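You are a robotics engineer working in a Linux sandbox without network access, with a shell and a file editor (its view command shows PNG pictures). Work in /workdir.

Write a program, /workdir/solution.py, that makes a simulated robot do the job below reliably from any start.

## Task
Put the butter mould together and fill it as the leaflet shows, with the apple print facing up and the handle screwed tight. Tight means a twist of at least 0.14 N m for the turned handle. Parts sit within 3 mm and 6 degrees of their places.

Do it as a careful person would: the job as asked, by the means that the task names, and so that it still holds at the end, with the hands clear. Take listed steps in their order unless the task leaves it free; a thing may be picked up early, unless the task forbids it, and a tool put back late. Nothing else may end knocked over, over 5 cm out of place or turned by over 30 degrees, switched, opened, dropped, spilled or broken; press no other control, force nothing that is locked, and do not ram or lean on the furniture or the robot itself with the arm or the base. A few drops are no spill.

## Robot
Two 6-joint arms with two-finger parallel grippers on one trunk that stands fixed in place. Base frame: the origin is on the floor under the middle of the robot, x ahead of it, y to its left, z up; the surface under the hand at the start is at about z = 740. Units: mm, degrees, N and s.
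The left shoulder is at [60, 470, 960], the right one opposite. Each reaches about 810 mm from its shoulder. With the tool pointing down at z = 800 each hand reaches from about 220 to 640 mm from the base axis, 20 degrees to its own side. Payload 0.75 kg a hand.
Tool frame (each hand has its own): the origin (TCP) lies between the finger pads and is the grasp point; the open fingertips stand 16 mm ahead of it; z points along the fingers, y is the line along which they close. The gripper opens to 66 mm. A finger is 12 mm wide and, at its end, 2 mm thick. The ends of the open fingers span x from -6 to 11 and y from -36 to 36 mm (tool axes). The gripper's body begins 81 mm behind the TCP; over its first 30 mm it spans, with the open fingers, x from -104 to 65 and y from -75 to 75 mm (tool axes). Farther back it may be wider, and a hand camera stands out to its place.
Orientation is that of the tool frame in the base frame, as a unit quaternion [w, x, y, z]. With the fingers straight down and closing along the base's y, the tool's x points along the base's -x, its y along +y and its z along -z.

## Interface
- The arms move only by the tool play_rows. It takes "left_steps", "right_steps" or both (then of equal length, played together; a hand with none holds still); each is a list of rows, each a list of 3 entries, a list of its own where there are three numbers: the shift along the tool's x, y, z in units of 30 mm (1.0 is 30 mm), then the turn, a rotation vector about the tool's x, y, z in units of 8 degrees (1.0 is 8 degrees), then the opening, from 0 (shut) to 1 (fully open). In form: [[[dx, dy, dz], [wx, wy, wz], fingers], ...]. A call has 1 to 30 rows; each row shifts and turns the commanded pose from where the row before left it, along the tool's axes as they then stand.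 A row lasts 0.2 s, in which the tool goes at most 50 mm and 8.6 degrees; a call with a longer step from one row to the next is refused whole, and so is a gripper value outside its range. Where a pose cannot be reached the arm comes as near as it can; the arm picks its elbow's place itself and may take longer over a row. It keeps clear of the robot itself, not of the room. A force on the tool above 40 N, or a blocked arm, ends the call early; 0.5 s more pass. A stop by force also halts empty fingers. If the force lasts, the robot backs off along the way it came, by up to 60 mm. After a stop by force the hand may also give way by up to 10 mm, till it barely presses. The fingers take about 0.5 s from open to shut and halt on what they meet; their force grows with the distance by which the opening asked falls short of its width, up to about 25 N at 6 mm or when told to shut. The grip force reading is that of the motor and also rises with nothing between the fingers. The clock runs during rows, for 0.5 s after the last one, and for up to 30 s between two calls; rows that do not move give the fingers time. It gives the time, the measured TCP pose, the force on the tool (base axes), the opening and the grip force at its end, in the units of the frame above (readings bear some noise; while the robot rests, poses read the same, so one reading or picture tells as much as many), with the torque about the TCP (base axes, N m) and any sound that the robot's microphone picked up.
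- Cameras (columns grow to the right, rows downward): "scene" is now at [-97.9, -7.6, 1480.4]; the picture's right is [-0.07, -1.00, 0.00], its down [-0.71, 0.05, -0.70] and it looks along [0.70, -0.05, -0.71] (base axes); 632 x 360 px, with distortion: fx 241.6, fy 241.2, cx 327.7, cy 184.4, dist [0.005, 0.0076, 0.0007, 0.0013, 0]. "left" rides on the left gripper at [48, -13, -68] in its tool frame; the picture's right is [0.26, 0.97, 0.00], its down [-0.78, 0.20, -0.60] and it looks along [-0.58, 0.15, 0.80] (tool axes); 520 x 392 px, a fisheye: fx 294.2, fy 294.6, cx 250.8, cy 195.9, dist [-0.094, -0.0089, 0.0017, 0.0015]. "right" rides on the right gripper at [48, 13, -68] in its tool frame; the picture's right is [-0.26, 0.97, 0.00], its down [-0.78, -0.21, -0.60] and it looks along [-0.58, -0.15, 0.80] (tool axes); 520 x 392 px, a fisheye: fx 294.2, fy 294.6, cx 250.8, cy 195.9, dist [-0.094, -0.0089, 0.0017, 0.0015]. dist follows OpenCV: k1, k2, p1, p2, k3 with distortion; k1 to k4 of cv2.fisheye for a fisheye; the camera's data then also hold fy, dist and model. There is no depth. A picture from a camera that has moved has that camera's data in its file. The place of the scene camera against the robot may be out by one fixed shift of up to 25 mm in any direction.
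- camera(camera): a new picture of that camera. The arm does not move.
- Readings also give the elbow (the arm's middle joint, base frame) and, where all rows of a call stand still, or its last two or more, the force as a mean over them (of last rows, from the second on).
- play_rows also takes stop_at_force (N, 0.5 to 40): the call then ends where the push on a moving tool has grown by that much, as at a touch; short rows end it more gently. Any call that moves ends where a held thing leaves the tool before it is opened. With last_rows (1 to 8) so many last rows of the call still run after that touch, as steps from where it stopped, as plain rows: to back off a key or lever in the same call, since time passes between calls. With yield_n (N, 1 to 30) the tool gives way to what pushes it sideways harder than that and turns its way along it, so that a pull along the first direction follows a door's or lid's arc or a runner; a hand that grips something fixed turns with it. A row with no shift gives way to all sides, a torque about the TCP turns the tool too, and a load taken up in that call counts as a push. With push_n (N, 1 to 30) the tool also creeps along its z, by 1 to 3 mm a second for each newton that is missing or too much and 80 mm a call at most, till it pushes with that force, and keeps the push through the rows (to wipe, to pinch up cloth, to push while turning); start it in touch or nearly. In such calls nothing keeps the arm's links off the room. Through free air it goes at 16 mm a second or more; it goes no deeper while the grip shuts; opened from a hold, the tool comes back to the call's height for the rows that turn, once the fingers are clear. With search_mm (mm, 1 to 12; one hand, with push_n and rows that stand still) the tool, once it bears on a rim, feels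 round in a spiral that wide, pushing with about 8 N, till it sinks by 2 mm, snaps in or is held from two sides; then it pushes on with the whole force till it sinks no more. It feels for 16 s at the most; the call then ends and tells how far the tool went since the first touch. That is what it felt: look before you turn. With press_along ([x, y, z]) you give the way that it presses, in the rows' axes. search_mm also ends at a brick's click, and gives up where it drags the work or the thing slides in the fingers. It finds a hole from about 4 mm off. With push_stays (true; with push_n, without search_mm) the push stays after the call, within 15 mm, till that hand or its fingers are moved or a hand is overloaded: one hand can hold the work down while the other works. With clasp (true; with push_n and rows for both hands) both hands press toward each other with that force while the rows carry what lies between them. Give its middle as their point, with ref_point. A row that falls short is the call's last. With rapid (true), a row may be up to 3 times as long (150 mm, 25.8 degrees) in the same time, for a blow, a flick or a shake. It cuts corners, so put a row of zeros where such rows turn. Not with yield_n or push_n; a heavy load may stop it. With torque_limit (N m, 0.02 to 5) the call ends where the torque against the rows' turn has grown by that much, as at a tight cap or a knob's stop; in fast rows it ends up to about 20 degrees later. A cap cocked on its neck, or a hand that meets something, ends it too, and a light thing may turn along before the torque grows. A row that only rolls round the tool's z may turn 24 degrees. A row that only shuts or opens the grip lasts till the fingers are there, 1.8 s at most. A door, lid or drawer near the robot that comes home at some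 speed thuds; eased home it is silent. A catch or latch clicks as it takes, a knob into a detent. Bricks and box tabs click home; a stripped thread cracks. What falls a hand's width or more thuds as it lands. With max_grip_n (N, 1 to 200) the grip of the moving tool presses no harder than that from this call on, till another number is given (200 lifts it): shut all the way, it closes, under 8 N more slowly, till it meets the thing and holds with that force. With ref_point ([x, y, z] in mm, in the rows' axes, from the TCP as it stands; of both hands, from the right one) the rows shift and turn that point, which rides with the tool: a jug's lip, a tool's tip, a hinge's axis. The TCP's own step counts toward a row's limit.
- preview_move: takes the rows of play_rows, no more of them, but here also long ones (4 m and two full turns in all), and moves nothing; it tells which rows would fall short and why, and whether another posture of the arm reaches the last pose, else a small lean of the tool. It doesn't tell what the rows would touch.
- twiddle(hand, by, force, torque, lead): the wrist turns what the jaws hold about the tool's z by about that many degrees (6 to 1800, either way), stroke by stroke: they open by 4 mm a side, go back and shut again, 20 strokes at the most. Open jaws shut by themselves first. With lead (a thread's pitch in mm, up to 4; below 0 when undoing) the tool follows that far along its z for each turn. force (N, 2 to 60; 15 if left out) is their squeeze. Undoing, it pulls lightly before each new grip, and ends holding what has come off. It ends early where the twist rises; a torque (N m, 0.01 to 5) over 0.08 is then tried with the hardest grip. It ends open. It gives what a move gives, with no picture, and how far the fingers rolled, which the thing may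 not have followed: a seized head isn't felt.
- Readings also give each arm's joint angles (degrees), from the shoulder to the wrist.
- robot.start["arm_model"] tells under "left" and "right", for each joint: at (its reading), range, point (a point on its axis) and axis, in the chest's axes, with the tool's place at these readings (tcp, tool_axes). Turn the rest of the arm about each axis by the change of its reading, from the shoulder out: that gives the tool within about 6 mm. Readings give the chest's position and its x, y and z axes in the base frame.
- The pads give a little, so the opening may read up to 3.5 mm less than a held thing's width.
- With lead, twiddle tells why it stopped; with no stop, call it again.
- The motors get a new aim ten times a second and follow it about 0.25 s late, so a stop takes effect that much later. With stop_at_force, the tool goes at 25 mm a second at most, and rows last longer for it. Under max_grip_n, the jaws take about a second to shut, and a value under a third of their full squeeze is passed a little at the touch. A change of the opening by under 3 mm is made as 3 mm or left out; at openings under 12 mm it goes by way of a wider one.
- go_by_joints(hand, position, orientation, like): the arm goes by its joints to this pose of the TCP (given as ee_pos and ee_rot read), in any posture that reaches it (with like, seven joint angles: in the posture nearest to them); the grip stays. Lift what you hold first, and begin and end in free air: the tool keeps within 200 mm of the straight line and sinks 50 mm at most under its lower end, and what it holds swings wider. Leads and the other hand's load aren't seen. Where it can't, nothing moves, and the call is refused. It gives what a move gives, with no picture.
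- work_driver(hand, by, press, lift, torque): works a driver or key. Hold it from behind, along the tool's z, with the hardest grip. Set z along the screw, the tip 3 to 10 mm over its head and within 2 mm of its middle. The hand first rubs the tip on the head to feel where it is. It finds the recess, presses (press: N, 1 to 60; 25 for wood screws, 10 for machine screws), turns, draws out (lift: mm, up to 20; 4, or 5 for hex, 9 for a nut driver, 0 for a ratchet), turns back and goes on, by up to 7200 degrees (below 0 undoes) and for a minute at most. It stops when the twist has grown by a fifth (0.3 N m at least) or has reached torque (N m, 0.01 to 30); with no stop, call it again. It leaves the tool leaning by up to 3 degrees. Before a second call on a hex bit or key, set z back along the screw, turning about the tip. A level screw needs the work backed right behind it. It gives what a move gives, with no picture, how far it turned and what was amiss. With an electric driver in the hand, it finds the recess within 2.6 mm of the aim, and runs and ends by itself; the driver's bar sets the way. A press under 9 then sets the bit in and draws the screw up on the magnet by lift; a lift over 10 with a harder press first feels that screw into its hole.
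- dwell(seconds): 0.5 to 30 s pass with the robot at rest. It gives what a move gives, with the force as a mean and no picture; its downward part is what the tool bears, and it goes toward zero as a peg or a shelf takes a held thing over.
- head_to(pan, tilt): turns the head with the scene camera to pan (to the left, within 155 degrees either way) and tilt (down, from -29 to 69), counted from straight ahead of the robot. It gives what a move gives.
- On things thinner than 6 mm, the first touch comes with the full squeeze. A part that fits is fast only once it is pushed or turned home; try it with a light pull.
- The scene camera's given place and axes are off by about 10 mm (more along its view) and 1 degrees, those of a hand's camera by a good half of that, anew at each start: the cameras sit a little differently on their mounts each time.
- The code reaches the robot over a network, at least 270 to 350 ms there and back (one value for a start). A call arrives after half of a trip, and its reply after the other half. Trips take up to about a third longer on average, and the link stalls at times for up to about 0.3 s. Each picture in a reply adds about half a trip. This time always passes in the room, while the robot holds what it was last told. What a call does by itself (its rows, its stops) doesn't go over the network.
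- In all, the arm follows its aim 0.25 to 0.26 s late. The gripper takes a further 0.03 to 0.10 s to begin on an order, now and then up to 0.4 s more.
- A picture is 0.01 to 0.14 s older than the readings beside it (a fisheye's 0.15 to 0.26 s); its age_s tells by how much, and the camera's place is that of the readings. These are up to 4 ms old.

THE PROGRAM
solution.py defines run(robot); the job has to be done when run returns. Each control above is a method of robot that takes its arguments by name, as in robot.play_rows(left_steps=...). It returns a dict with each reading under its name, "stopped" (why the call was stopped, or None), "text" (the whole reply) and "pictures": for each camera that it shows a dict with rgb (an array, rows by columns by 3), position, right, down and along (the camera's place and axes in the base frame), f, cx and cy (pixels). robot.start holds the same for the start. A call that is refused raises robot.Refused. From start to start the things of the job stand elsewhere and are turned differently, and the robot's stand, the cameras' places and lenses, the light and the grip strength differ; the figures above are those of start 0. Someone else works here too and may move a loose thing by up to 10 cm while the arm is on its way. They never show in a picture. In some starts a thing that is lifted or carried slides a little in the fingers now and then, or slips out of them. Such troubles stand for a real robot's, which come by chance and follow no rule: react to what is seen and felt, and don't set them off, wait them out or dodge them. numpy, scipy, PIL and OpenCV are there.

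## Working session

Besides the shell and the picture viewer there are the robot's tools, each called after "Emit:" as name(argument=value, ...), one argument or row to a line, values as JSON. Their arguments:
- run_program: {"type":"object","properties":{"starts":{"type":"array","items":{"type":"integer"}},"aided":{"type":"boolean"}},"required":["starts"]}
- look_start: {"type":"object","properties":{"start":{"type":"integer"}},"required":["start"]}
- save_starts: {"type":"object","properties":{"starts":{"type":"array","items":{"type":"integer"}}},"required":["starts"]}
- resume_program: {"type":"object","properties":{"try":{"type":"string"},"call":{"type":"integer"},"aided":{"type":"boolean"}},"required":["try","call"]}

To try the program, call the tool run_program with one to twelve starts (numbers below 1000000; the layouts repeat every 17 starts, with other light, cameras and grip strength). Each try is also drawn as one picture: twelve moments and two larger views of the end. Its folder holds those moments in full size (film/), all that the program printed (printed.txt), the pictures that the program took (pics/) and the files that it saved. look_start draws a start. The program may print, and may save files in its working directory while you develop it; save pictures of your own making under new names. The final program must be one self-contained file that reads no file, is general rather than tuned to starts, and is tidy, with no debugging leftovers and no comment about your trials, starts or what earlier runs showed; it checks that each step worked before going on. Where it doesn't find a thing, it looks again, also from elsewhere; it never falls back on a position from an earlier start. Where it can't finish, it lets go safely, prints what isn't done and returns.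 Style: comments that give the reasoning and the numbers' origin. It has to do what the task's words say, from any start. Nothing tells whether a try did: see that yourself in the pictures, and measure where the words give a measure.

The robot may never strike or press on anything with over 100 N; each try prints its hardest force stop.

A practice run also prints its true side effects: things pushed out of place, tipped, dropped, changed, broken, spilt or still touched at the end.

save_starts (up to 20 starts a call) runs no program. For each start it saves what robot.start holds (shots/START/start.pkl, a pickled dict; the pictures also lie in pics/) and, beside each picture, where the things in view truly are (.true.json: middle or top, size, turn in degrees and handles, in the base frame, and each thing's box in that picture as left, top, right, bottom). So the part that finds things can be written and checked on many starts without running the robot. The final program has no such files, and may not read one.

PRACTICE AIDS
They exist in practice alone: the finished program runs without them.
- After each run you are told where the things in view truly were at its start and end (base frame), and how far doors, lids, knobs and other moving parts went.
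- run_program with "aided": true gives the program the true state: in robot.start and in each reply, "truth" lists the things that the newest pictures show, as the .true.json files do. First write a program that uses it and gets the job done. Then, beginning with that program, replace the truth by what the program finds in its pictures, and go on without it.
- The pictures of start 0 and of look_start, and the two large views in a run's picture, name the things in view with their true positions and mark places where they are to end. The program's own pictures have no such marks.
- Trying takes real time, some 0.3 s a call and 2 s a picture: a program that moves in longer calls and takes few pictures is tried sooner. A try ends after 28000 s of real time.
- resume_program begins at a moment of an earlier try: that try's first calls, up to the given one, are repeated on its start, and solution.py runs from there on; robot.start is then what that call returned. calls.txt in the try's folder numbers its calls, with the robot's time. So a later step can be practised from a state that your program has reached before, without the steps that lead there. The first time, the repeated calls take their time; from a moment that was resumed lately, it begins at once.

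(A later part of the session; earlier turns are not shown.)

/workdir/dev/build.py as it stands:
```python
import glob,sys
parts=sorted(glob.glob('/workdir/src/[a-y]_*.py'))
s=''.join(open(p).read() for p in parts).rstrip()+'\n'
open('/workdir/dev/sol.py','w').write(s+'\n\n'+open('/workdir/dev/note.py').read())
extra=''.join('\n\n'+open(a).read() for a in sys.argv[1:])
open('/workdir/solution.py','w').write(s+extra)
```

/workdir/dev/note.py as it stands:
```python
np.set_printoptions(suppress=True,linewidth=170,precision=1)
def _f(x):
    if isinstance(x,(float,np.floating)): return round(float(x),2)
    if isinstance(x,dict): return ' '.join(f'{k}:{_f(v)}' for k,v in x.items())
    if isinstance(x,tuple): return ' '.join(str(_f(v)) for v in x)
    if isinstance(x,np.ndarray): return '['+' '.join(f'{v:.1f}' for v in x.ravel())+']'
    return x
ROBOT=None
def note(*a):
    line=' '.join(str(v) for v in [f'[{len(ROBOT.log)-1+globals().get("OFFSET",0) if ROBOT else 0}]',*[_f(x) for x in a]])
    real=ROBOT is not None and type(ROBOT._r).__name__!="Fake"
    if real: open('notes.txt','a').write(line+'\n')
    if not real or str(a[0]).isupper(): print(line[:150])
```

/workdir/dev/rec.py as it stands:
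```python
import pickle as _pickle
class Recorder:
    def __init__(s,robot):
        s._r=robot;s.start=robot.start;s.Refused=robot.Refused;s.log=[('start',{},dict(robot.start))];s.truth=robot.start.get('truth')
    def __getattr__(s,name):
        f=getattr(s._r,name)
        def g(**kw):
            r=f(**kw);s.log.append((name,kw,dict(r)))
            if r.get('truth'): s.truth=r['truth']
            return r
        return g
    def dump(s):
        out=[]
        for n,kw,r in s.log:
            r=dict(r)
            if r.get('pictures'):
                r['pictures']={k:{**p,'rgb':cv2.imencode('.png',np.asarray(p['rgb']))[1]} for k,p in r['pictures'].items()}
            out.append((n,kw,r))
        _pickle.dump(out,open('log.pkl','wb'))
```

```bash
cd /workdir && ls && wc -l src/* dev/*.py && cat dev/b.sh && cat dev/x_4.py
```

```text
__pycache__
ck60.pkl
ck80.pkl
dev
pics
runs
shots
solution.py
src
start0
tmp
   128 src/a_geometry.py
   174 src/b_shapes.py
   149 src/c_vision.py
   275 src/d_world.py
   161 src/e_find.py
   167 src/f_arm.py
   219 src/g_plan.py
   466 src/h_job.py
   220 src/i_steps.py
    58 dev/ba.py
    74 dev/ba2.py
     6 dev/build.py
    44 dev/cal1.py
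    43 dev/cal2.py
    10 dev/cl.py
    22 dev/crops.py
    43 dev/dbg.py
     5 dev/ed.py
    25 dev/f1.py
    69 dev/fing.py
    23 dev/fr1.py
    12 dev/jl.py
    29 dev/k1.py
    19 dev/k2.py
    52 dev/kin.py
    21 dev/kin0.py
    27 dev/lay.py
    33 dev/models0.py
    16 dev/mont.py
    13 dev/note.py
    19 dev/p1.py
    14 dev/p2.py
    19 dev/rec.py
    23 dev/rect.py
    56 dev/replay.py
    23 dev/rp.py
     4 dev/show.py
  1974 dev/sol.py
    19 dev/t1.py
    18 dev/t2.py
    44 dev/t3.py
    18 dev/t4.py
    16 dev/t5.py
    19 dev/t6.py
    27 dev/t7.py
     6 dev/t8.py
   138 dev/vis0.py
    43 dev/x_1.py
    13 dev/x_2.py
    30 dev/x_3.py
    32 dev/x_4.py
    17 dev/x_5.py
    11 dev/x_6.py
    26 dev/x_band.py
    18 dev/x_survey.py
    10 dev/x_truth.py
    86 dev/xlib.py
  5326 total
cd /workdir && python dev/build.py dev/rec.py dev/note.py dev/x_4.py && python -m py_compile solution.py
RESUME=None
def checkpoint(J):
    if not hasattr(J.robot,"_r") or type(J.robot._r).__name__=="Fake": return
    W=J.world;r=J.robot;J.robot=None
    for a in J.arms: a.robot=None;a.reply={k:v for k,v in a.reply.items() if k!='pictures'}
    class P(_pickle.Pickler):
        def persistent_id(s,o):
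            if isinstance(o,type) and o.__name__ in globals() and globals()[o.__name__] is o: return ('g',o.__name__)
            if isinstance(o,Shape): return ('s',[k for k,v in SHAPES.items() if v is o][0])
    P(open(f'ck{len(r.log)-1+OFFSET}.pkl','wb')).dump(J)
    J.robot=r
    for a in J.arms: a.robot=r
OFFSET=0
def restore(robot,path):
    global OFFSET
    class U(_pickle.Unpickler):
        def persistent_load(s,i): return globals()[i[1]] if i[0]=='g' else SHAPES[i[1]]
    J=U(open(path,'rb')).load();J.robot=robot;OFFSET=int(path.split('ck')[-1][:-4])
    for a in J.arms: a.robot=robot
    return J
_run=run;_Job=Job
def run(robot):
    global ROBOT
    ROBOT=robot=Recorder(robot)
    if RESUME:
        J=restore(robot,RESUME);J.survey0=J.survey
        def first(*a): del J.survey,J.calibrate,J.survey0
        J.survey=first;J.calibrate=lambda:None
        _Job.__init__=lambda s,r:None;_Job.__new__=lambda c,*a:J
    try: _run(robot)
    except SystemExit: note('END')
    finally: robot.dump()
```

```bash
cd /workdir && cat src/h_job.py
```

```text
# ----------------------------------------------------------- seeing the table

def hand_pose(x, y, z, azimuth=0.0, lean=0.0):
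    return shift(x, y, z) @ turn(z=azimuth) @ turn(y=-lean) @ DOWN


# Views (x, y, z, azimuth, lean) that cover the left half of the table from different sides.
SURVEY = np.array([(330, 380, 980, 0, 0), (290, 130, 980, 0, 0), (330, 200, 960, -50, 10), (490, 160, 970, 0, 0),
                   (480, 330, 960, -70, 0), (530, 400, 970, -10, 0), (400, 200, 970, 70, 0)])
PARKED = (260, 640, 1000, 40, 0)

# The leaflet's steps. Each kind's seats on the base: their places along it and their height; how far above
# its seat a part first meets others; and about how far above it the fingers have to let go, since they do
# not fit between the walls and the butter or the pressing board. The handle's seat is where its thread begins.
Fit = collections.namedtuple("Fit", "places height entry drop")
FITS = {
    "print": Fit([0], 24, 9, 0),
    "side": Fit([0], 14.3, 22, 0),
    "end": Fit([-56.9, 56.9], 24.7, 66, 0),
    "clamp": Fit([-74.35, 74.35], 66.5, 24, 0),
    "butter": Fit([0], 36, 54, 26),
    "press": Fit([0], 80, 10.5, 6),
    "handle": Fit([0], 100, 10.5, 0),
}
RIM = 90.5  # height of the walls


def leans(side):
    return side.local[2, 2] < np.cos(np.radians(5))


class Bench:
    """Both arms, and what they know of the table. One arm works at a time; the other one is parked."""

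    def __init__(self, robot):
        self.robot, self.world = robot, World()
        self.arms = [Arm(self.world, robot, side) for side in ("left", "right")]
        self.mould = guises("base", 1)[0]  # what to look for when the base is lost

    @property
    def base(self):
        return self.bodies("base")[0]

    def bodies(self, kind):
        return [b for b in self.world.bodies if b.kind == kind]

    def fitted(self, kind):
        return [b for b in self.bodies(kind) if b.parent is self.base]

    def missing(self):
        return [kind for kind, count in COUNTS.items() if len(self.bodies(kind)) < count]

    def seats(self, kind):
        """The poses that a kind of part may take, in the base's axes: for each place both ways round."""
        fit, sides = FITS[kind], sorted(self.fitted("side"), key=lambda b: b.local[1, 3])
        if kind == "side":
            return np.array([turn(z=a) @ shift(y=-35.8, z=fit.height) for a in (0, 0, 180, 180)])
        seats = [shift(x, 0, fit.height) for x in fit.places]
        if kind == "handle":
            seats = [b.local @ shift(z=fit.height - FITS["press"].height) for b in self.fitted("press")] or seats
        elif len(sides) == 2 and kind != "print":
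            # The sides have a millimetre of play, and their grooves and notches with them.
            near, far = (b.local @ shift(z=0 if leans(b) else 70) for b in sides)
            pairs = [(apply(near, (x, 0, 0)), apply(far, (-x, 0, 0))) for x in fit.places]
            seats = [shift(*(a + b)[:2] / 2, fit.height) @ turn(z=(heading(b - a) - 90) * (len(pairs) > 1)) for a, b in pairs]
        return np.array([seat @ turn(z=a) for seat in seats for a in (0, 180)])

    def seat_of(self, body):
        """The number of the place that the body is seated in, or None. The fits themselves bound it sideways."""
        slack = {"side": [5, 5, 2.8, 12, 5, 6], "handle": [5, 5, 7, 8, 8, 360]}.get(body.kind, [5, 5, 2.8, 5, 5, 6])
        for k, seat in enumerate(self.seats(body.kind) if body.parent is self.base else ()):
            if (np.abs(unstep(inv(seat) @ body.local)) < slack).all():
                return k // 2

    def open_seats(self, kind):
        filled = [self.seat_of(body) for body in self.bodies(kind)]
        return [k for k in range(2 * COUNTS[kind]) if k // 2 not in filled]

    def nearest_arm(self, point):
        return self.arms[int(point[1] < 0)]

    def mirrored(self, arm, x, y, z, azimuth, lean):
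        """The joints for a pose given for the left arm."""
        k = np.sign(SHOULDER[arm.side][1])
        return within_reach(arm, hand_pose(x, k * y, z, k * azimuth, lean), 0)

    def park(self, arm):
        if not arm.parked:
            arm.travel(self.mirrored(arm, *PARKED))
            arm.parked = True

    def go(self, arm, q):
        self.park(arm.other)
        arm.parked = False
        arm.travel(q)

    def observe(self, picture, skip=()):
        """Corrects all that a picture shows. Returns how well each body fitted (None: not in view)."""
        seen = {}
        # Until a clamp holds them, the sides may stand upright or lean outward.
        if self.bodies("base") and self.fitted("print") and not self.fitted("clamp"):
            for side in self.fitted("side"):
                if side not in skip and self.world.in_view(picture, side):
                    upright = side.local @ inv(LEANING) if leans(side) else side.local

                    def suppose(way):
                        side.local = upright @ way
                        side.loosen([0.1, 0.2, 0, 0.7, 0, 0.1])

                    ways = (LEANING, np.eye(4)) if leans(side) else (np.eye(4), LEANING)
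                    seen[side] = self.world.follow(picture, side, suppose, ways, 0.85)
        return {**seen, **self.world.observe(picture, [*skip, *seen])}

    def look(self, arm):
        picture = arm.picture()
        return picture, self.observe(picture)

    def views_of(self, arm, point, distances):
        """Looks at a point from straight ahead, from the left and from the right."""
        for distance, swing in zip(distances, (0, 60, -60)):
            self.go(arm, viewpoint(arm, point, distance, swing))
            yield self.look(arm)

    def scene_picture(self):
        for arm in self.arms:
            self.park(arm)
        data = self.robot.camera(camera="scene")["pictures"]["scene"]
        if self.world.scene_camera is None:
            U, _, V = np.linalg.svd(np.c_[data["right"], data["down"], data["along"]])
            self.world.scene_camera = Frame(self.world, None, pose(U @ V, data["position"]), [15, 15, 18, 0.8, 0.8, 0.8])
        picture = Picture(data)
        self.world.mask_robot(picture)
        return picture

    def calibrate(self):
        """Each hand camera learns its place from its fingers' outlines, and each arm its offsets from the base,
        which is large and easy to find. Returns the pictures of the base."""
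        self.arms[0].call("head_to", pan=0, tilt=48)
        hints = [T[0][:3, 3] for T in proposals(self.world, [self.scene_picture()], self.mould, True, 3)]
        hints += [np.array([x, y, TABLE]) for x, y in ((450, 0), (400, 220), (400, -220))]
        pictures = []
        for arm in self.arms:
            self.go(arm, self.mirrored(arm, *SURVEY[0]))
            for width in (30, 66):
                arm.set_opening(width)
                picture, fingers = arm.picture(mask=False), Fingers(arm.width)
                self.world.match(picture, arm.tool, lambda T: Sighting(picture, fingers, T))
            while not self.bodies("base"):
                if not hints:
                    raise Trouble("the base is not to be found")
                self.go(arm, viewpoint(arm, hints[0], 340))
                find(self.world, [arm.picture()], self.mould, hints.pop(0))
            pictures += [picture for picture, _ in self.views_of(arm, self.base.middle(), (340, 260, 260))]
        return pictures

    def take_stock(self, looks, pictures=(), near=None):
        """Forgets the things that the looks did not show in their places, and searches the pictures for all that lacks."""
        world, tally = self.world, collections.Counter()
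        pictures = [*pictures, *(picture for picture, _ in looks)]
        for _, seen in looks:
            for body, share in seen.items():
                # In the mould wood shows poorly on wood, so there one sighting outweighs several misses.
                tally[body] += 0 if share is None else -1 if not share else 3 if body.parent and body.parent.kind == "base" else 1
        for body in sorted(world.bodies, key=lambda b: b.parent is not None):
            members = body.group()[1:] or [body] if "rack" in body.kind else body.group()
            if body in world.bodies and sum(tally[b] for b in members) < (-1 if body.parent else 0):
                note("LOST", body.kind)
                self.forget(body)
        with world.reviewing():
            for kind in COUNTS:
                while len(self.bodies(kind)) < COUNTS[kind] and self.search(kind, pictures, near):
                    pass
            if not self.bodies("slate"):
                find(world, pictures, guises("slate", 1)[0], near)
        return pictures

    def forget(self, body):
        if body.kind == "base":
            self.mould = [(b.kind, inv(body.pose()) @ b.pose()) for b in body.group()]
        self.world.bodies = [b for b in self.world.bodies if not b.rides_on(body)]

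    def search(self, kind, pictures, near):
        """Looks for a part in its rack, on the table and in the mould. Returns whether it was found."""
        world = self.world
        if kind == "base" or not self.bodies("base"):
            return kind == "base" and find(world, pictures, self.mould, near)
        rack, slots = RACK_SLOTS.get(kind, (None, ()))
        due = all(not self.open_seats(earlier) for earlier in list(FITS)[:list(FITS).index(kind)])
        return (any(find_in(world, pictures, kind, holder, T) for holder in self.bodies(rack) for T in slots)
                or any(find(world, pictures, group, near) for group in guises(kind, COUNTS[kind] - len(self.bodies(kind))))
                or due and self.world.handled[kind] and
                any(find_in(world, pictures, kind, self.base, T) for T in self.seats(kind)[self.open_seats(kind)[::2]]))

    def survey(self, pictures=()):
        """Looks over the whole table, and again from shifted places as long as something lacks."""
        for offset in ((0, 0, 0, 0, 0), (-40, 50, -30, 25, 10), (30, -40, -40, -25, 15)):
            looks = []
            for arm in sorted(self.arms, key=lambda arm: arm.parked):
                for view in SURVEY + offset:
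                    self.go(arm, self.mirrored(arm, *view))
                    looks.append(self.look(arm))
            scene = self.scene_picture()
            for base in self.bodies("base"):
                self.world.see(scene, base)
            pictures = self.take_stock(looks, [scene, *pictures])
            with self.world.reviewing():
                map_table(self.world, pictures)
            if not self.missing():
                return
            pictures = []
        raise Trouble("not to be found: " + ", ".join(self.missing()))


# ---------------------------------------------------------------- single acts

class Hands(Bench):
    """Picking up, setting down, sliding, fitting and screwing. Each act raises Trouble unless it is seen or felt to work."""

    def locate(self, picture, body):
        """Matches a body, allowing for a nudge to it or to what it stands in, and for an arm that reads worse than usual."""
        def loosen(play):
            picture.arm.tool.loosen(min(play, 3) * np.array([1, 1, 1, 0.15, 0.15, 0.15]))
            body.root().loosen(play * ON_TABLE * [1, 1, 1, 1, 1, 0.7], axes=pose(None, body.root().middle()))
            if body.parent:
                body.loosen(min(play, 2) * np.array([0.5, 0.5, 0.3, 1.5, 1.5, 0.5]))

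        return self.world.follow(picture, body, loosen, (0, 3, 10), 0.75)

    def confirm(self, arm, body):
        """Takes a picture, which has to show the body about where it is expected."""
        picture, was = arm.picture(), inv(arm.pose()) @ body.pose()
        share = self.locate(picture, body)
        note("confirm", body.kind, share, unstep(inv(was) @ inv(arm.pose()) @ body.pose()))
        self.observe(picture, [body])
        if not share:
            raise Trouble(f"the {body.kind} is not where it was")

    def check_hold(self, arm):
        """Measures how the part sits in the fingers, between which it may have slid or swung."""
        def loosen(play):
            arm.held.loosen(play * np.array([1, 0, 1, 0, 1.3, 0]) + [0, 0.1, 0, 0.2, 0, 0.2], axes=arm.pose())

        if arm.width < arm.grip.width - 5:
            raise Trouble(f"the {arm.held.kind} has slipped out")
        picture = arm.picture()
        share = self.world.follow(picture, arm.held, loosen, (0.7, 4, 10), 0.93)
        note("hold", share, unstep(inv(arm.held.local @ arm.grip.after)))
        if not share:
            raise Trouble(f"the {arm.held.kind} is not seen in the hand")
        return picture

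    def reach_for(self, arm, body, grip):
        """Brings the open fingers down round a part, steering by the hand's camera."""
        def above(height):
            return shift(z=height) @ body.pose() @ grip.before

        arm.opening = grip.gape
        self.go(arm, arm.joints_for(above(APPROACH)))
        if body.kind == "handle" and body.parent is None:
            body.loosen([3, 3, 0, 0, 0, 3], axes=pose(None, body.middle()))  # it rolls
        self.confirm(arm, body)
        top = apply(body.pose(), body.shape.points)[:, 2].max() - apply(above(0), (3.5, 0, 16))[2]
        arm.settle(above(min(top + 10, APPROACH)))
        self.confirm(arm, body)
        arm.settle(above(0), 1.5, 3)
        note("at grip", unstep(inv(above(0)) @ arm.pose()))
        if np.linalg.norm((arm.pose() - above(0))[:3, 3]) > 5:
            raise Trouble(f"the fingers do not get down to the {body.kind}")

    def shut_on(self, arm, body, grip):
        # Butter dents from 7 N on.
        arm.set_opening(0, max_grip_n=5.5 if body.kind == "butter" else 200)
        note("gripped", arm.width, arm.reply[arm.side + "_gripper_force"])
        if not -4 < arm.width - grip.width < 3:
            raise Trouble(f"the {body.kind} is not square between the fingers")

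    def pick(self, arm, body, grip):
        self.reach_for(arm, body, grip)
        self.shut_on(arm, body, grip)
        # The pads square the part up and centre it; along them it stays where it was. Its rack turns with it.
        support, was = body.root(), body.pose()
        body.attach(arm.tool)
        body.local = step(unstep(body.local @ grip.before) * [1, 0, 1, 0, 1, 0]) @ inv(grip.after)
        body.loosen(np.array([1.0, 0.5, 1.0, 1.0, 1.5, 1.0]) * (2 if grip.skew else 1), [1, 0, 1, 0, 1, 0], arm.pose())
        arm.held, arm.grip = body, grip
        self.world.handled[body.kind] += 1
        if support is not body:
            support.set_pose(was @ turn(z=0.9 * grip.skew) @ inv(was) @ support.pose())
            support.loosen((1.5 + abs(grip.skew) / 4) * ON_TABLE)
        arm.settle(shift(z=30) @ arm.pose(), 3.0, 4)  # the base's weight alone pulls the arm down by 25 mm
        self.check_hold(arm)

    def withdraw(self, arm):
        """Opens the fingers a little and takes them straight up."""
        held, arm.held = arm.width, None
        if arm.opening < held + 5:
            arm.set_opening(held + 11)
            if arm.width < arm.opening - 4:
                # The fingers press on walls from within and would lift them: they go up barely open.
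                note("WEDGED", held, arm.width)
                arm.set_opening(held + 1.5)
        arm.settle(shift(z=APPROACH) @ arm.pose(), 4.0, 2)

    def set_down(self, arm, goal):
        """Stands the held part on the table."""
        def above(height):
            return shift(z=height) @ goal @ inv(body.local)

        body = arm.held
        self.go(arm, arm.joints_for(above(25)))
        with contextlib.suppress(Trouble):  # seen or not, it has to be put down
            self.check_hold(arm)
        arm.settle(above(8), 2.0)
        arm.line(above(-3), 2)
        if body.pose()[2, 3] > goal[2, 3] + 2:
            arm.line(above(-7), 2)
        note("set down", unstep(inv(goal) @ body.pose()))
        body.attach(None)
        body.set_pose(shift(*(body.pose() - goal)[:2, 3]) @ goal)
        body.loosen(2.5 * ON_TABLE, [1, 1, 0, 0, 0, 1], pose(None, body.middle()))
        self.withdraw(arm)
        self.confirm(arm, body)

    def carry(self, arm, body, grip, goal):
        self.pick(arm, body, grip)
        self.set_down(arm, goal)

    def slide(self, arm, body, grip, goal):
        """Slides a thing, and the rack that it may stand in, along the table."""
        self.reach_for(arm, body, grip)
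        if grip.width:
            self.shut_on(arm, body, grip)
        start, end = (shift(z=0 if grip.width else -7) @ T for T in (arm.pose(), goal @ grip.after))
        arm.line(start)
        arm.line(end, 3, start)
        root = body.root()
        root.set_pose(goal @ inv(body.pose()) @ root.pose())
        root.loosen(4 * ON_TABLE, axes=pose(None, root.middle()))
        self.withdraw(arm)
        self.confirm(arm, body)

    def check_mould(self, arm):
        """Measures the held part and the mould under it in one picture."""
        def shares():
            seen = self.observe(picture, [arm.held])
            note("mould", [(b.kind, round(float(seen[b]), 2)) for b in self.base.group() if seen.get(b) is not None])
            return {body: seen[body] > 0 for body in self.base.group() if seen.get(body) is not None}

        picture = self.check_hold(arm)
        found = shares()
        if 2 * sum(found.values()) < len(found):
            any(self.locate(picture, body) for body in found)
            found = shares()
            if 3 * sum(found.values()) < len(found):
                raise Trouble("the mould is not as it was")

    def shaken(self):
        """After a push the mould may have slid a little, and its parts within their play."""
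        self.base.loosen(0.7 * ON_TABLE)
        for part in self.base.group()[1:]:
            part.loosen([0.3, 0.3, 0.05, 0.3, 0.1, 0.1])

    def lower_into(self, arm, seat):
        """Lowers the held part into its seat (a function that gives its pose), or as near to it as the fingers can go."""
        def above(height, aside=0.0):
            return shift(z=height) @ seat() @ shift(aside) @ inv(body.local)

        def miss():
            return unstep(inv(seat()) @ body.pose())

        body, entry = arm.held, FITS[arm.held.kind].entry
        self.go(arm, arm.joints_for(above(entry + 25)))
        for aside in (0, 0, 1.2, -1.2, 0):
            self.check_mould(arm)
            note("wait", miss())
            for height, within in ((entry + 11, 1.2), (entry + 5, 0.9)):
                arm.settle(above(height, aside), within)
                self.check_mould(arm)
                note("hover", miss())
            tips = apply(inv(self.base.pose()) @ above(0), np.array(Fingers(arm.width).corners)[:, 0])[..., 2].min()
            drop = max(RIM + 3 - tips, 0) if FITS[body.kind].drop else 0
            # An end that just misses the grooves spreads the sides; swayed along them, it lets them fall back onto it.
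            sways = [0, 1.3, -1.3] if body.kind == "end" else []
            # The shake leaves the hand within 3 mm of its command; more than that, and the part bears on a rim.
            while height > drop and miss()[2] < height + 4.5:
                height = max(height - (9 if sways or height > entry else 12), drop - 1)
                arm.line(above(height, sways.pop(0) if sways else aside * (height > entry - 10)), 2)
                note("down", height, miss(), np.array(arm.reply[arm.side + "_force"]))
            if miss()[2] > 4.5 and body.kind in ("print", "side"):
                arm.feel_in(8, 4)  # only the base is firm enough to be felt over
            self.shaken()
            self.check_mould(arm)
            note("end", miss())
            if miss()[2] < drop + 3.8 and (np.abs(miss()[:2]) < 5).all():
                return
            note("AGAIN", body.kind, miss())
            arm.line(above(entry + 15), 3)
        raise Trouble(f"the {body.kind} does not go in")

    def fit(self, arm, number):
        """Puts the held part into the seat of that number."""
        def seat():
            return self.base.pose() @ self.seats(body.kind)[number]

        body = arm.held
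        self.lower_into(arm, seat)
        # Let go, the part settles somewhere between where it was held and its seat.
        resting = seat() @ step(unstep(inv(seat()) @ body.pose()) * [0.5, 0.5, 0, 0, 0, 0.5])
        body.attach(self.base)
        body.set_pose(resting)
        body.loosen(np.zeros(6), 0)
        self.withdraw(arm)
        picture = arm.picture()
        self.observe(picture, [body])
        share = self.world.follow(picture, body, lambda play: body.loosen(play * np.array([0.7, 0.7, 1, 0.8, 0.8, 0.7])), (1.2, 4, 9), 0.75)
        note("seated", body.kind, share, unstep(inv(seat()) @ body.pose()), [leans(b) for b in self.fitted("side")])
        if not share or self.seat_of(body) is None:
            raise Trouble(f"the {body.kind} is not seen in its seat")
        # It lies on its seat, which is known better than a picture from above can tell.
        body.set_pose(seat() @ step(unstep(inv(seat()) @ body.pose()) * [1, 1, 0.3, 0.3, 0.3, 1]))
        body.loosen([0, 0, 0.2, 0.2, 0.2, 0], [1, 1, 0.3, 0.3, 0.3, 1])

    def straighten(self, side):
        """Stands a leaning side upright by narrowing the fingers round its top."""
        _, arm, grip, _ = best_transfer(self.world, side, RIGHTING_GRIPS, side.pose() @ inv(LEANING))
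        note("STRAIGHTEN", arm and arm.side)
        if not arm:
            raise Trouble("a leaning side is out of reach")
        self.reach_for(arm, side, grip)
        arm.set_opening(13)
        side.local = side.local @ inv(LEANING)
        self.shaken()
        self.withdraw(arm)
        self.look(arm)

    def screw(self, handle):
        """Turns the handle on by one stroke of the wrist. Returns whether it is tight.

        The thread takes three turns. The twist reads up to 0.1 N m of friction, so 0.3 leaves a margin over the
        0.14 asked for. A weak grip slips before that; a twist that stays over 0.24 then still holds 0.14.
        """
        def cost(arm, grip):
            T = handle.pose() @ grip.before
            return reach_cost(arm, T @ turn(z=150)) + abs(arm.joints_for(T)[5] + 150) / 10 + 0.5 * arm.parked

        arm, grip = min(itertools.product(self.arms, SCREWING_GRIPS), key=lambda option: cost(*option))
        self.reach_for(arm, handle, grip)
        self.shut_on(arm, handle, grip)
        tight, start = False, arm.q[5]
        while not tight and arm.q[5] < 145 and arm.roll(160 - arm.q[5], 8, torque_limit=0.1):
            twists = []
            while len(twists) < 8 and max(twists, default=0) < 0.3 and arm.q[5] < 168:
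                arm.roll(2, 1)
                twists.append(arm.twist())
            note("twist", arm.q[5], np.array(twists) * 100)
            tight = len(twists) > 1 and np.mean(twists[-2:]) > 0.24
        # The thread's pitch is 1.5 mm.
        handle.local = handle.local @ shift(z=-1.5 * (arm.q[5] - start) / 360)
        handle.loosen([0.5, 0.5, 0.5, 0.5, 0.5, 0])
        self.shaken()
        self.withdraw(arm)
        self.confirm(arm, handle)
        note("stroke", arm.side, start, tight, unstep(inv(self.seats("handle")[0]) @ handle.local))
        return tight
```

```bash
cd /workdir && cat src/i_steps.py
```

```text
# ------------------------------------------------------------------- the job

EASY = 3.0  # a transfer that costs less than this is made at once


def sparing_rack(body, grips):
    """The grips that leave the rack in which a board stands within 22 degrees of how it stood at first."""
    rack = body.root()
    turned = unstep(inv(rack.home) @ rack.pose())[5]
    return [g for g in grips if "rack" not in rack.kind or not g.skew or abs(turned + g.skew) < 22]


class Job(Hands):
    """Decides what to do next from what is on the table now, so that it can go on after any mishap."""

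    def __init__(self, robot):
        super().__init__(robot)
        self.site, self.tight, self.strokes = None, False, 0

    def spots(self, body, worth, margin=30):
        """Free places on the table for a body, and what each costs; worth(poses) is the cost of going on from there."""
        level = np.array([flat(x, y, yaw) for x in range(260, 580, 30) for y in range(-450, 451, 30) for yaw in range(0, 360, 30)])
        found = []
        for poses in (level @ group[0][1] for group in guises(body.kind, 1) if len(group) == 1):
            poses = poses[gaps(body, poses, self.world.bodies) > margin]
            with supposing(self.base, self.base.pose() if self.site is None else self.site):
                poses = poses[gaps(body, poses, [self.base]) > 60]
            cost = worth(poses) + np.linalg.norm(poses[:, :3, 3] - body.middle(), axis=1) / 300
            best = np.argsort(cost)[:300]
            found.append((poses[best], cost[best]))
        return [np.concatenate(column) for column in zip(*found)]

    def slides(self, root):
        """Poses to which a thing can be slid without meeting others. A rack stays within 42 mm and 24 degrees of its home."""
        start, rack = root.pose(), "rack" in root.kind
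        middle = root.middle()
        poses = np.array([shift(*middle) @ turn(z=way) @ shift(far) @ turn(z=spin - way) @ shift(*-middle) @ start
                          for far in ((10, 25, 40) if rack else (25, 50, 80, 120)) for way in range(0, 360, 30)
                          for spin in ((0, -12, 12, -23, 23) if rack else (0, -20, 20, -40, 40))])
        if rack:
            moved = np.array([unstep(inv(root.home) @ T) for T in poses])
            poses = poses[(np.linalg.norm(moved[:, :2], axis=1) < 42) & (np.abs(moved[:, 5]) < 24)]
        ways = np.array([between(start, T, 4) for T in poses]).reshape(-1, 4, 4)
        room = gaps(root, np.vstack([[start], ways]), self.world.bodies)
        return poses[room[1:].reshape(-1, 4).min(1) >= min(room[0], 10)]

    def bring_nearer(self, body, grips, goals, rise, direct):
        """Carries or slides a part to where it is easier to take, if that beats the direct cost. Returns whether it did."""
        def worth(poses):
            # Where it is still out of reach, nearer is better.
            far = np.min([np.linalg.norm(poses[:, :3, 3] - shoulder, axis=1) for shoulder in SHOULDER.values()], 0)
            onward = onward_cost(self.arms, grips, poses, goals, rise)
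            if body.kind == "handle" and grips is SCREWING_GRIPS:
                upright = np.array([flat(400, y, yaw) for y in (-250, 250) for yaw in range(0, 360, 60)])
                onward = np.where(poses[:, 2, 2] > 0.9, onward, 3 + onward_cost(self.arms, GRIPS["handle"], poses, upright))
            return 1 + np.minimum(onward, 15 + np.maximum(far - 500, 0) / 8)

        root, options = body.root(), []
        if root is body or root is self.base:
            spots, cost = self.spots(body, worth)
            options.append((best_transfer(self.world, body, GRIPS[body.kind], spots, cost), self.carry, body, spots))
        if root is body or "rack" in root.kind:
            slides = self.slides(root) @ inv(root.pose())
            cost = worth(slides @ body.pose()) + (2 if root is body else 0)
            for member in root.group()[root is not body:]:
                holds, poses = GRIPS[member.kind] + SLIDING_GRIPS.get(member.kind, []), slides @ member.pose()
                options.append((best_transfer(self.world, member, holds, poses, cost), self.slide, member, poses))
        (cost, arm, grip, k), act, member, poses = min(options, key=lambda option: option[0][0])
        note("nearer", body.kind, direct, cost, act.__name__, arm and (arm.side, unstep(inv(member.pose()) @ poses[k]), grip.skew))
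        if cost >= 1.3 * direct:
            return False
        act(arm, member, grip, poses[k])
        return True

    def prepare_site(self):
        """Gets the base to where both arms work well on it, with room round it. Returns whether anything was to do."""
        base = self.base
        if self.site is not None and np.linalg.norm((base.pose() - self.site)[:3, 3]) < 12 and abs(base.pose()[:3, 0] @ self.site[:3, 0]) > 0.99:
            if gaps(base, base.pose()[None], self.world.bodies)[0] > 8:
                return False
        sites = np.array([base.pose()] + [flat(x, y, yaw) for x in range(300, 400, 20) for y in range(-60, 61, 20)
                                          for yaw in range(0, 180, 15)])
        cost = 1.5 * (np.arange(len(sites)) > 0)
        for kind, fit in FITS.items():
            grips = [g for g in (SCREWING_GRIPS if kind == "handle" else GRIPS[kind]) if g.cost < 1]
            after, price = np.array([g.after for g in grips]), np.array([g.cost for g in grips])
            arms = {self.nearest_arm(b.middle()) for b in self.bodies(kind)}
            for arm, seat in itertools.product(arms, self.seats(kind)[::2]):
                cost += (price + reach_cost(arm, sites[:, None] @ seat @ after, fit.entry + 25)).min(1) / (2 * len(arms))
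        # The print board goes on first; the other parts have to be picked up beside the standing walls.
        movable = [b for b in self.world.bodies if b.kind in FITS and b.parent is None]
        near = np.array([gaps(base, sites, [b]) < (12 if b.kind == "print" else 35) for b in movable])
        fixed = gaps(base, sites, [b for b in self.world.bodies if b not in movable]) < 10
        fixed[0] = False
        k = np.argmin(cost + 1.5 * near.sum(0) + 1000 * fixed)
        self.site = sites[k]
        note("site", k, unstep(sites[k])[[0, 1, 5]], cost[k], [b.kind for b, n in zip(movable, near[:, k]) if n])
        for body in itertools.compress(movable, near[:, k]):
            grips = SCREWING_GRIPS if body.kind == "handle" else GRIPS[body.kind]
            if self.bring_nearer(body, grips, self.site @ self.seats(body.kind), FITS[body.kind].entry + 25, np.inf):
                return True
            raise Trouble(f"the {body.kind} cannot be cleared away")
        if k == 0:
            return False
        goals = np.array([self.site, self.site @ turn(z=180)])
        cost, arm, grip, k = best_transfer(self.world, base, GRIPS["base"], goals)
        if arm:
            self.carry(arm, base, grip, goals[k])
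        elif not self.bring_nearer(base, GRIPS["base"], goals, APPROACH, np.inf):
            raise Trouble("the base is out of reach")
        return True

    def deliver(self, kind):
        """Fits one more part of a kind, or does what has to come first."""
        fit, numbers = FITS[kind], self.open_seats(kind)
        grips, rise = SCREWING_GRIPS if kind == "handle" else GRIPS[kind], fit.entry + 25 - fit.drop
        goals = self.base.pose() @ self.seats(kind)[numbers] @ shift(z=fit.drop)
        plans = [(best_transfer(self.world, b, sparing_rack(b, grips), goals, 0, rise), b)
                 for b in self.bodies(kind) if self.seat_of(b) is None]
        # The harder board comes first, while the other one can still serve to slide their rack by.
        for (cost, arm, grip, k), body in sorted(plans, key=lambda plan: -plan[0][0]):
            note("plan", kind, cost, arm and (arm.side, unstep(grip.after), grip.skew))
            if cost > EASY and self.bring_nearer(body, grips, goals, rise, cost):
                return
            if arm:
                self.pick(arm, body, grip)
                return self.fit(arm, numbers[k])
        raise Trouble(f"the {kind} is out of reach")

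    def advance(self):
        """Does the next thing that is to be done. Returns False when nothing is left."""
        if len(self.base.group()) == 1 and self.prepare_site():
            return True
        self.site = None
        leaning_sides = [b for b in self.fitted("side") if leans(b)]
        due = [kind for kind in FITS if self.open_seats(kind)]
        if leaning_sides and not self.fitted("clamp"):
            self.straighten(leaning_sides[0])
        elif due:
            self.tight, self.strokes = False, 0
            self.deliver(due[0])
        elif not self.tight:
            self.strokes += 1
            if self.strokes > 8:
                raise Trouble("the handle does not get tight")
            self.tight = self.screw(self.bodies("handle")[0])
        else:
            return not self.inspect()
        return True

    def inspect(self):
        """Looks the finished mould over from three sides. Returns whether all parts are in their seats."""
        arm = min(self.arms, key=lambda arm: arm.parked)
        self.take_stock(list(self.views_of(arm, self.base.middle() + [0, 0, 50], (230, 230, 230))))
        note("inspect", [(b.kind, unstep(b.local).round(1).tolist()[:3]) for b in self.base.group()[1:]])
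        if self.missing():
            raise Trouble("gone from the mould: " + ", ".join(self.missing()))
        return not any(self.open_seats(kind) for kind in FITS)

    def free_hand(self):
        """Stands what the working hand still holds on a free spot, or lets go of what it is on."""
        arm = min(self.arms, key=lambda arm: arm.parked)
        body = arm.held
        if body and arm.width > arm.grip.width - 5:
            arm.settle(shift(z=np.clip(TABLE + 125 - body.pose()[2, 3], 0, 90)) @ arm.pose(), 4.0)
            spots, cost = self.spots(body, lambda poses: reach_cost(arm, poses @ inv(body.local)))
            for goal in spots[np.argsort(cost)[:np.isfinite(cost).sum()]]:
                if crowding(self.world, goal @ inv(body.local), arm.width + 11, [body]) < 0.3:
                    self.set_down(arm, goal)
                    return arm
        if body:
            self.forget(body)
        self.withdraw(arm)
        return arm

    def recover(self):
        """After a mishap: frees the hand, then looks where things are now."""
        place = np.r_[min(self.arms, key=lambda arm: arm.parked).pose()[:2, 3], TABLE + 20]
        arm = self.free_hand()
        self.take_stock(list(self.views_of(arm, place, (300, 260, 260))), near=place)
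        if self.missing():
            self.survey()

    def work(self):
        """Does the job, going on after mishaps; a dozen of them, or a part that cannot be found, end it."""
        self.survey(self.calibrate())
        mishaps, upset = 0, False
        for _ in range(70):
            try:
                if upset:
                    self.recover()
                upset = False
                checkpoint(self)
                if not self.advance():
                    return
            except (Trouble, self.robot.Refused) as trouble:
                note("TROUBLE", trouble)
                mishaps, upset = mishaps + 1, True
                if mishaps == 12 or str(trouble).startswith("not to be found"):
                    raise
        raise Trouble("too many steps")

    def undone(self):
        if not self.bodies("base"):
            return ["all of it"]
        return [f"the {kind} is not in place" for kind in FITS if self.open_seats(kind)] + ["the handle is not tight"] * (not self.tight)


def run(robot):
    job = Job(robot)
    try:
        job.work()
        print("The mould is put together and filled, and its handle is tight.")
    except (Trouble, robot.Refused) as trouble:
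        print(f"Stopped: {trouble}. Not done: {'; '.join(job.undone())}.")
        with contextlib.suppress(Trouble, robot.Refused):
            job.free_hand()
    for arm in job.arms:
        with contextlib.suppress(Trouble, robot.Refused):
            job.park(arm)
```

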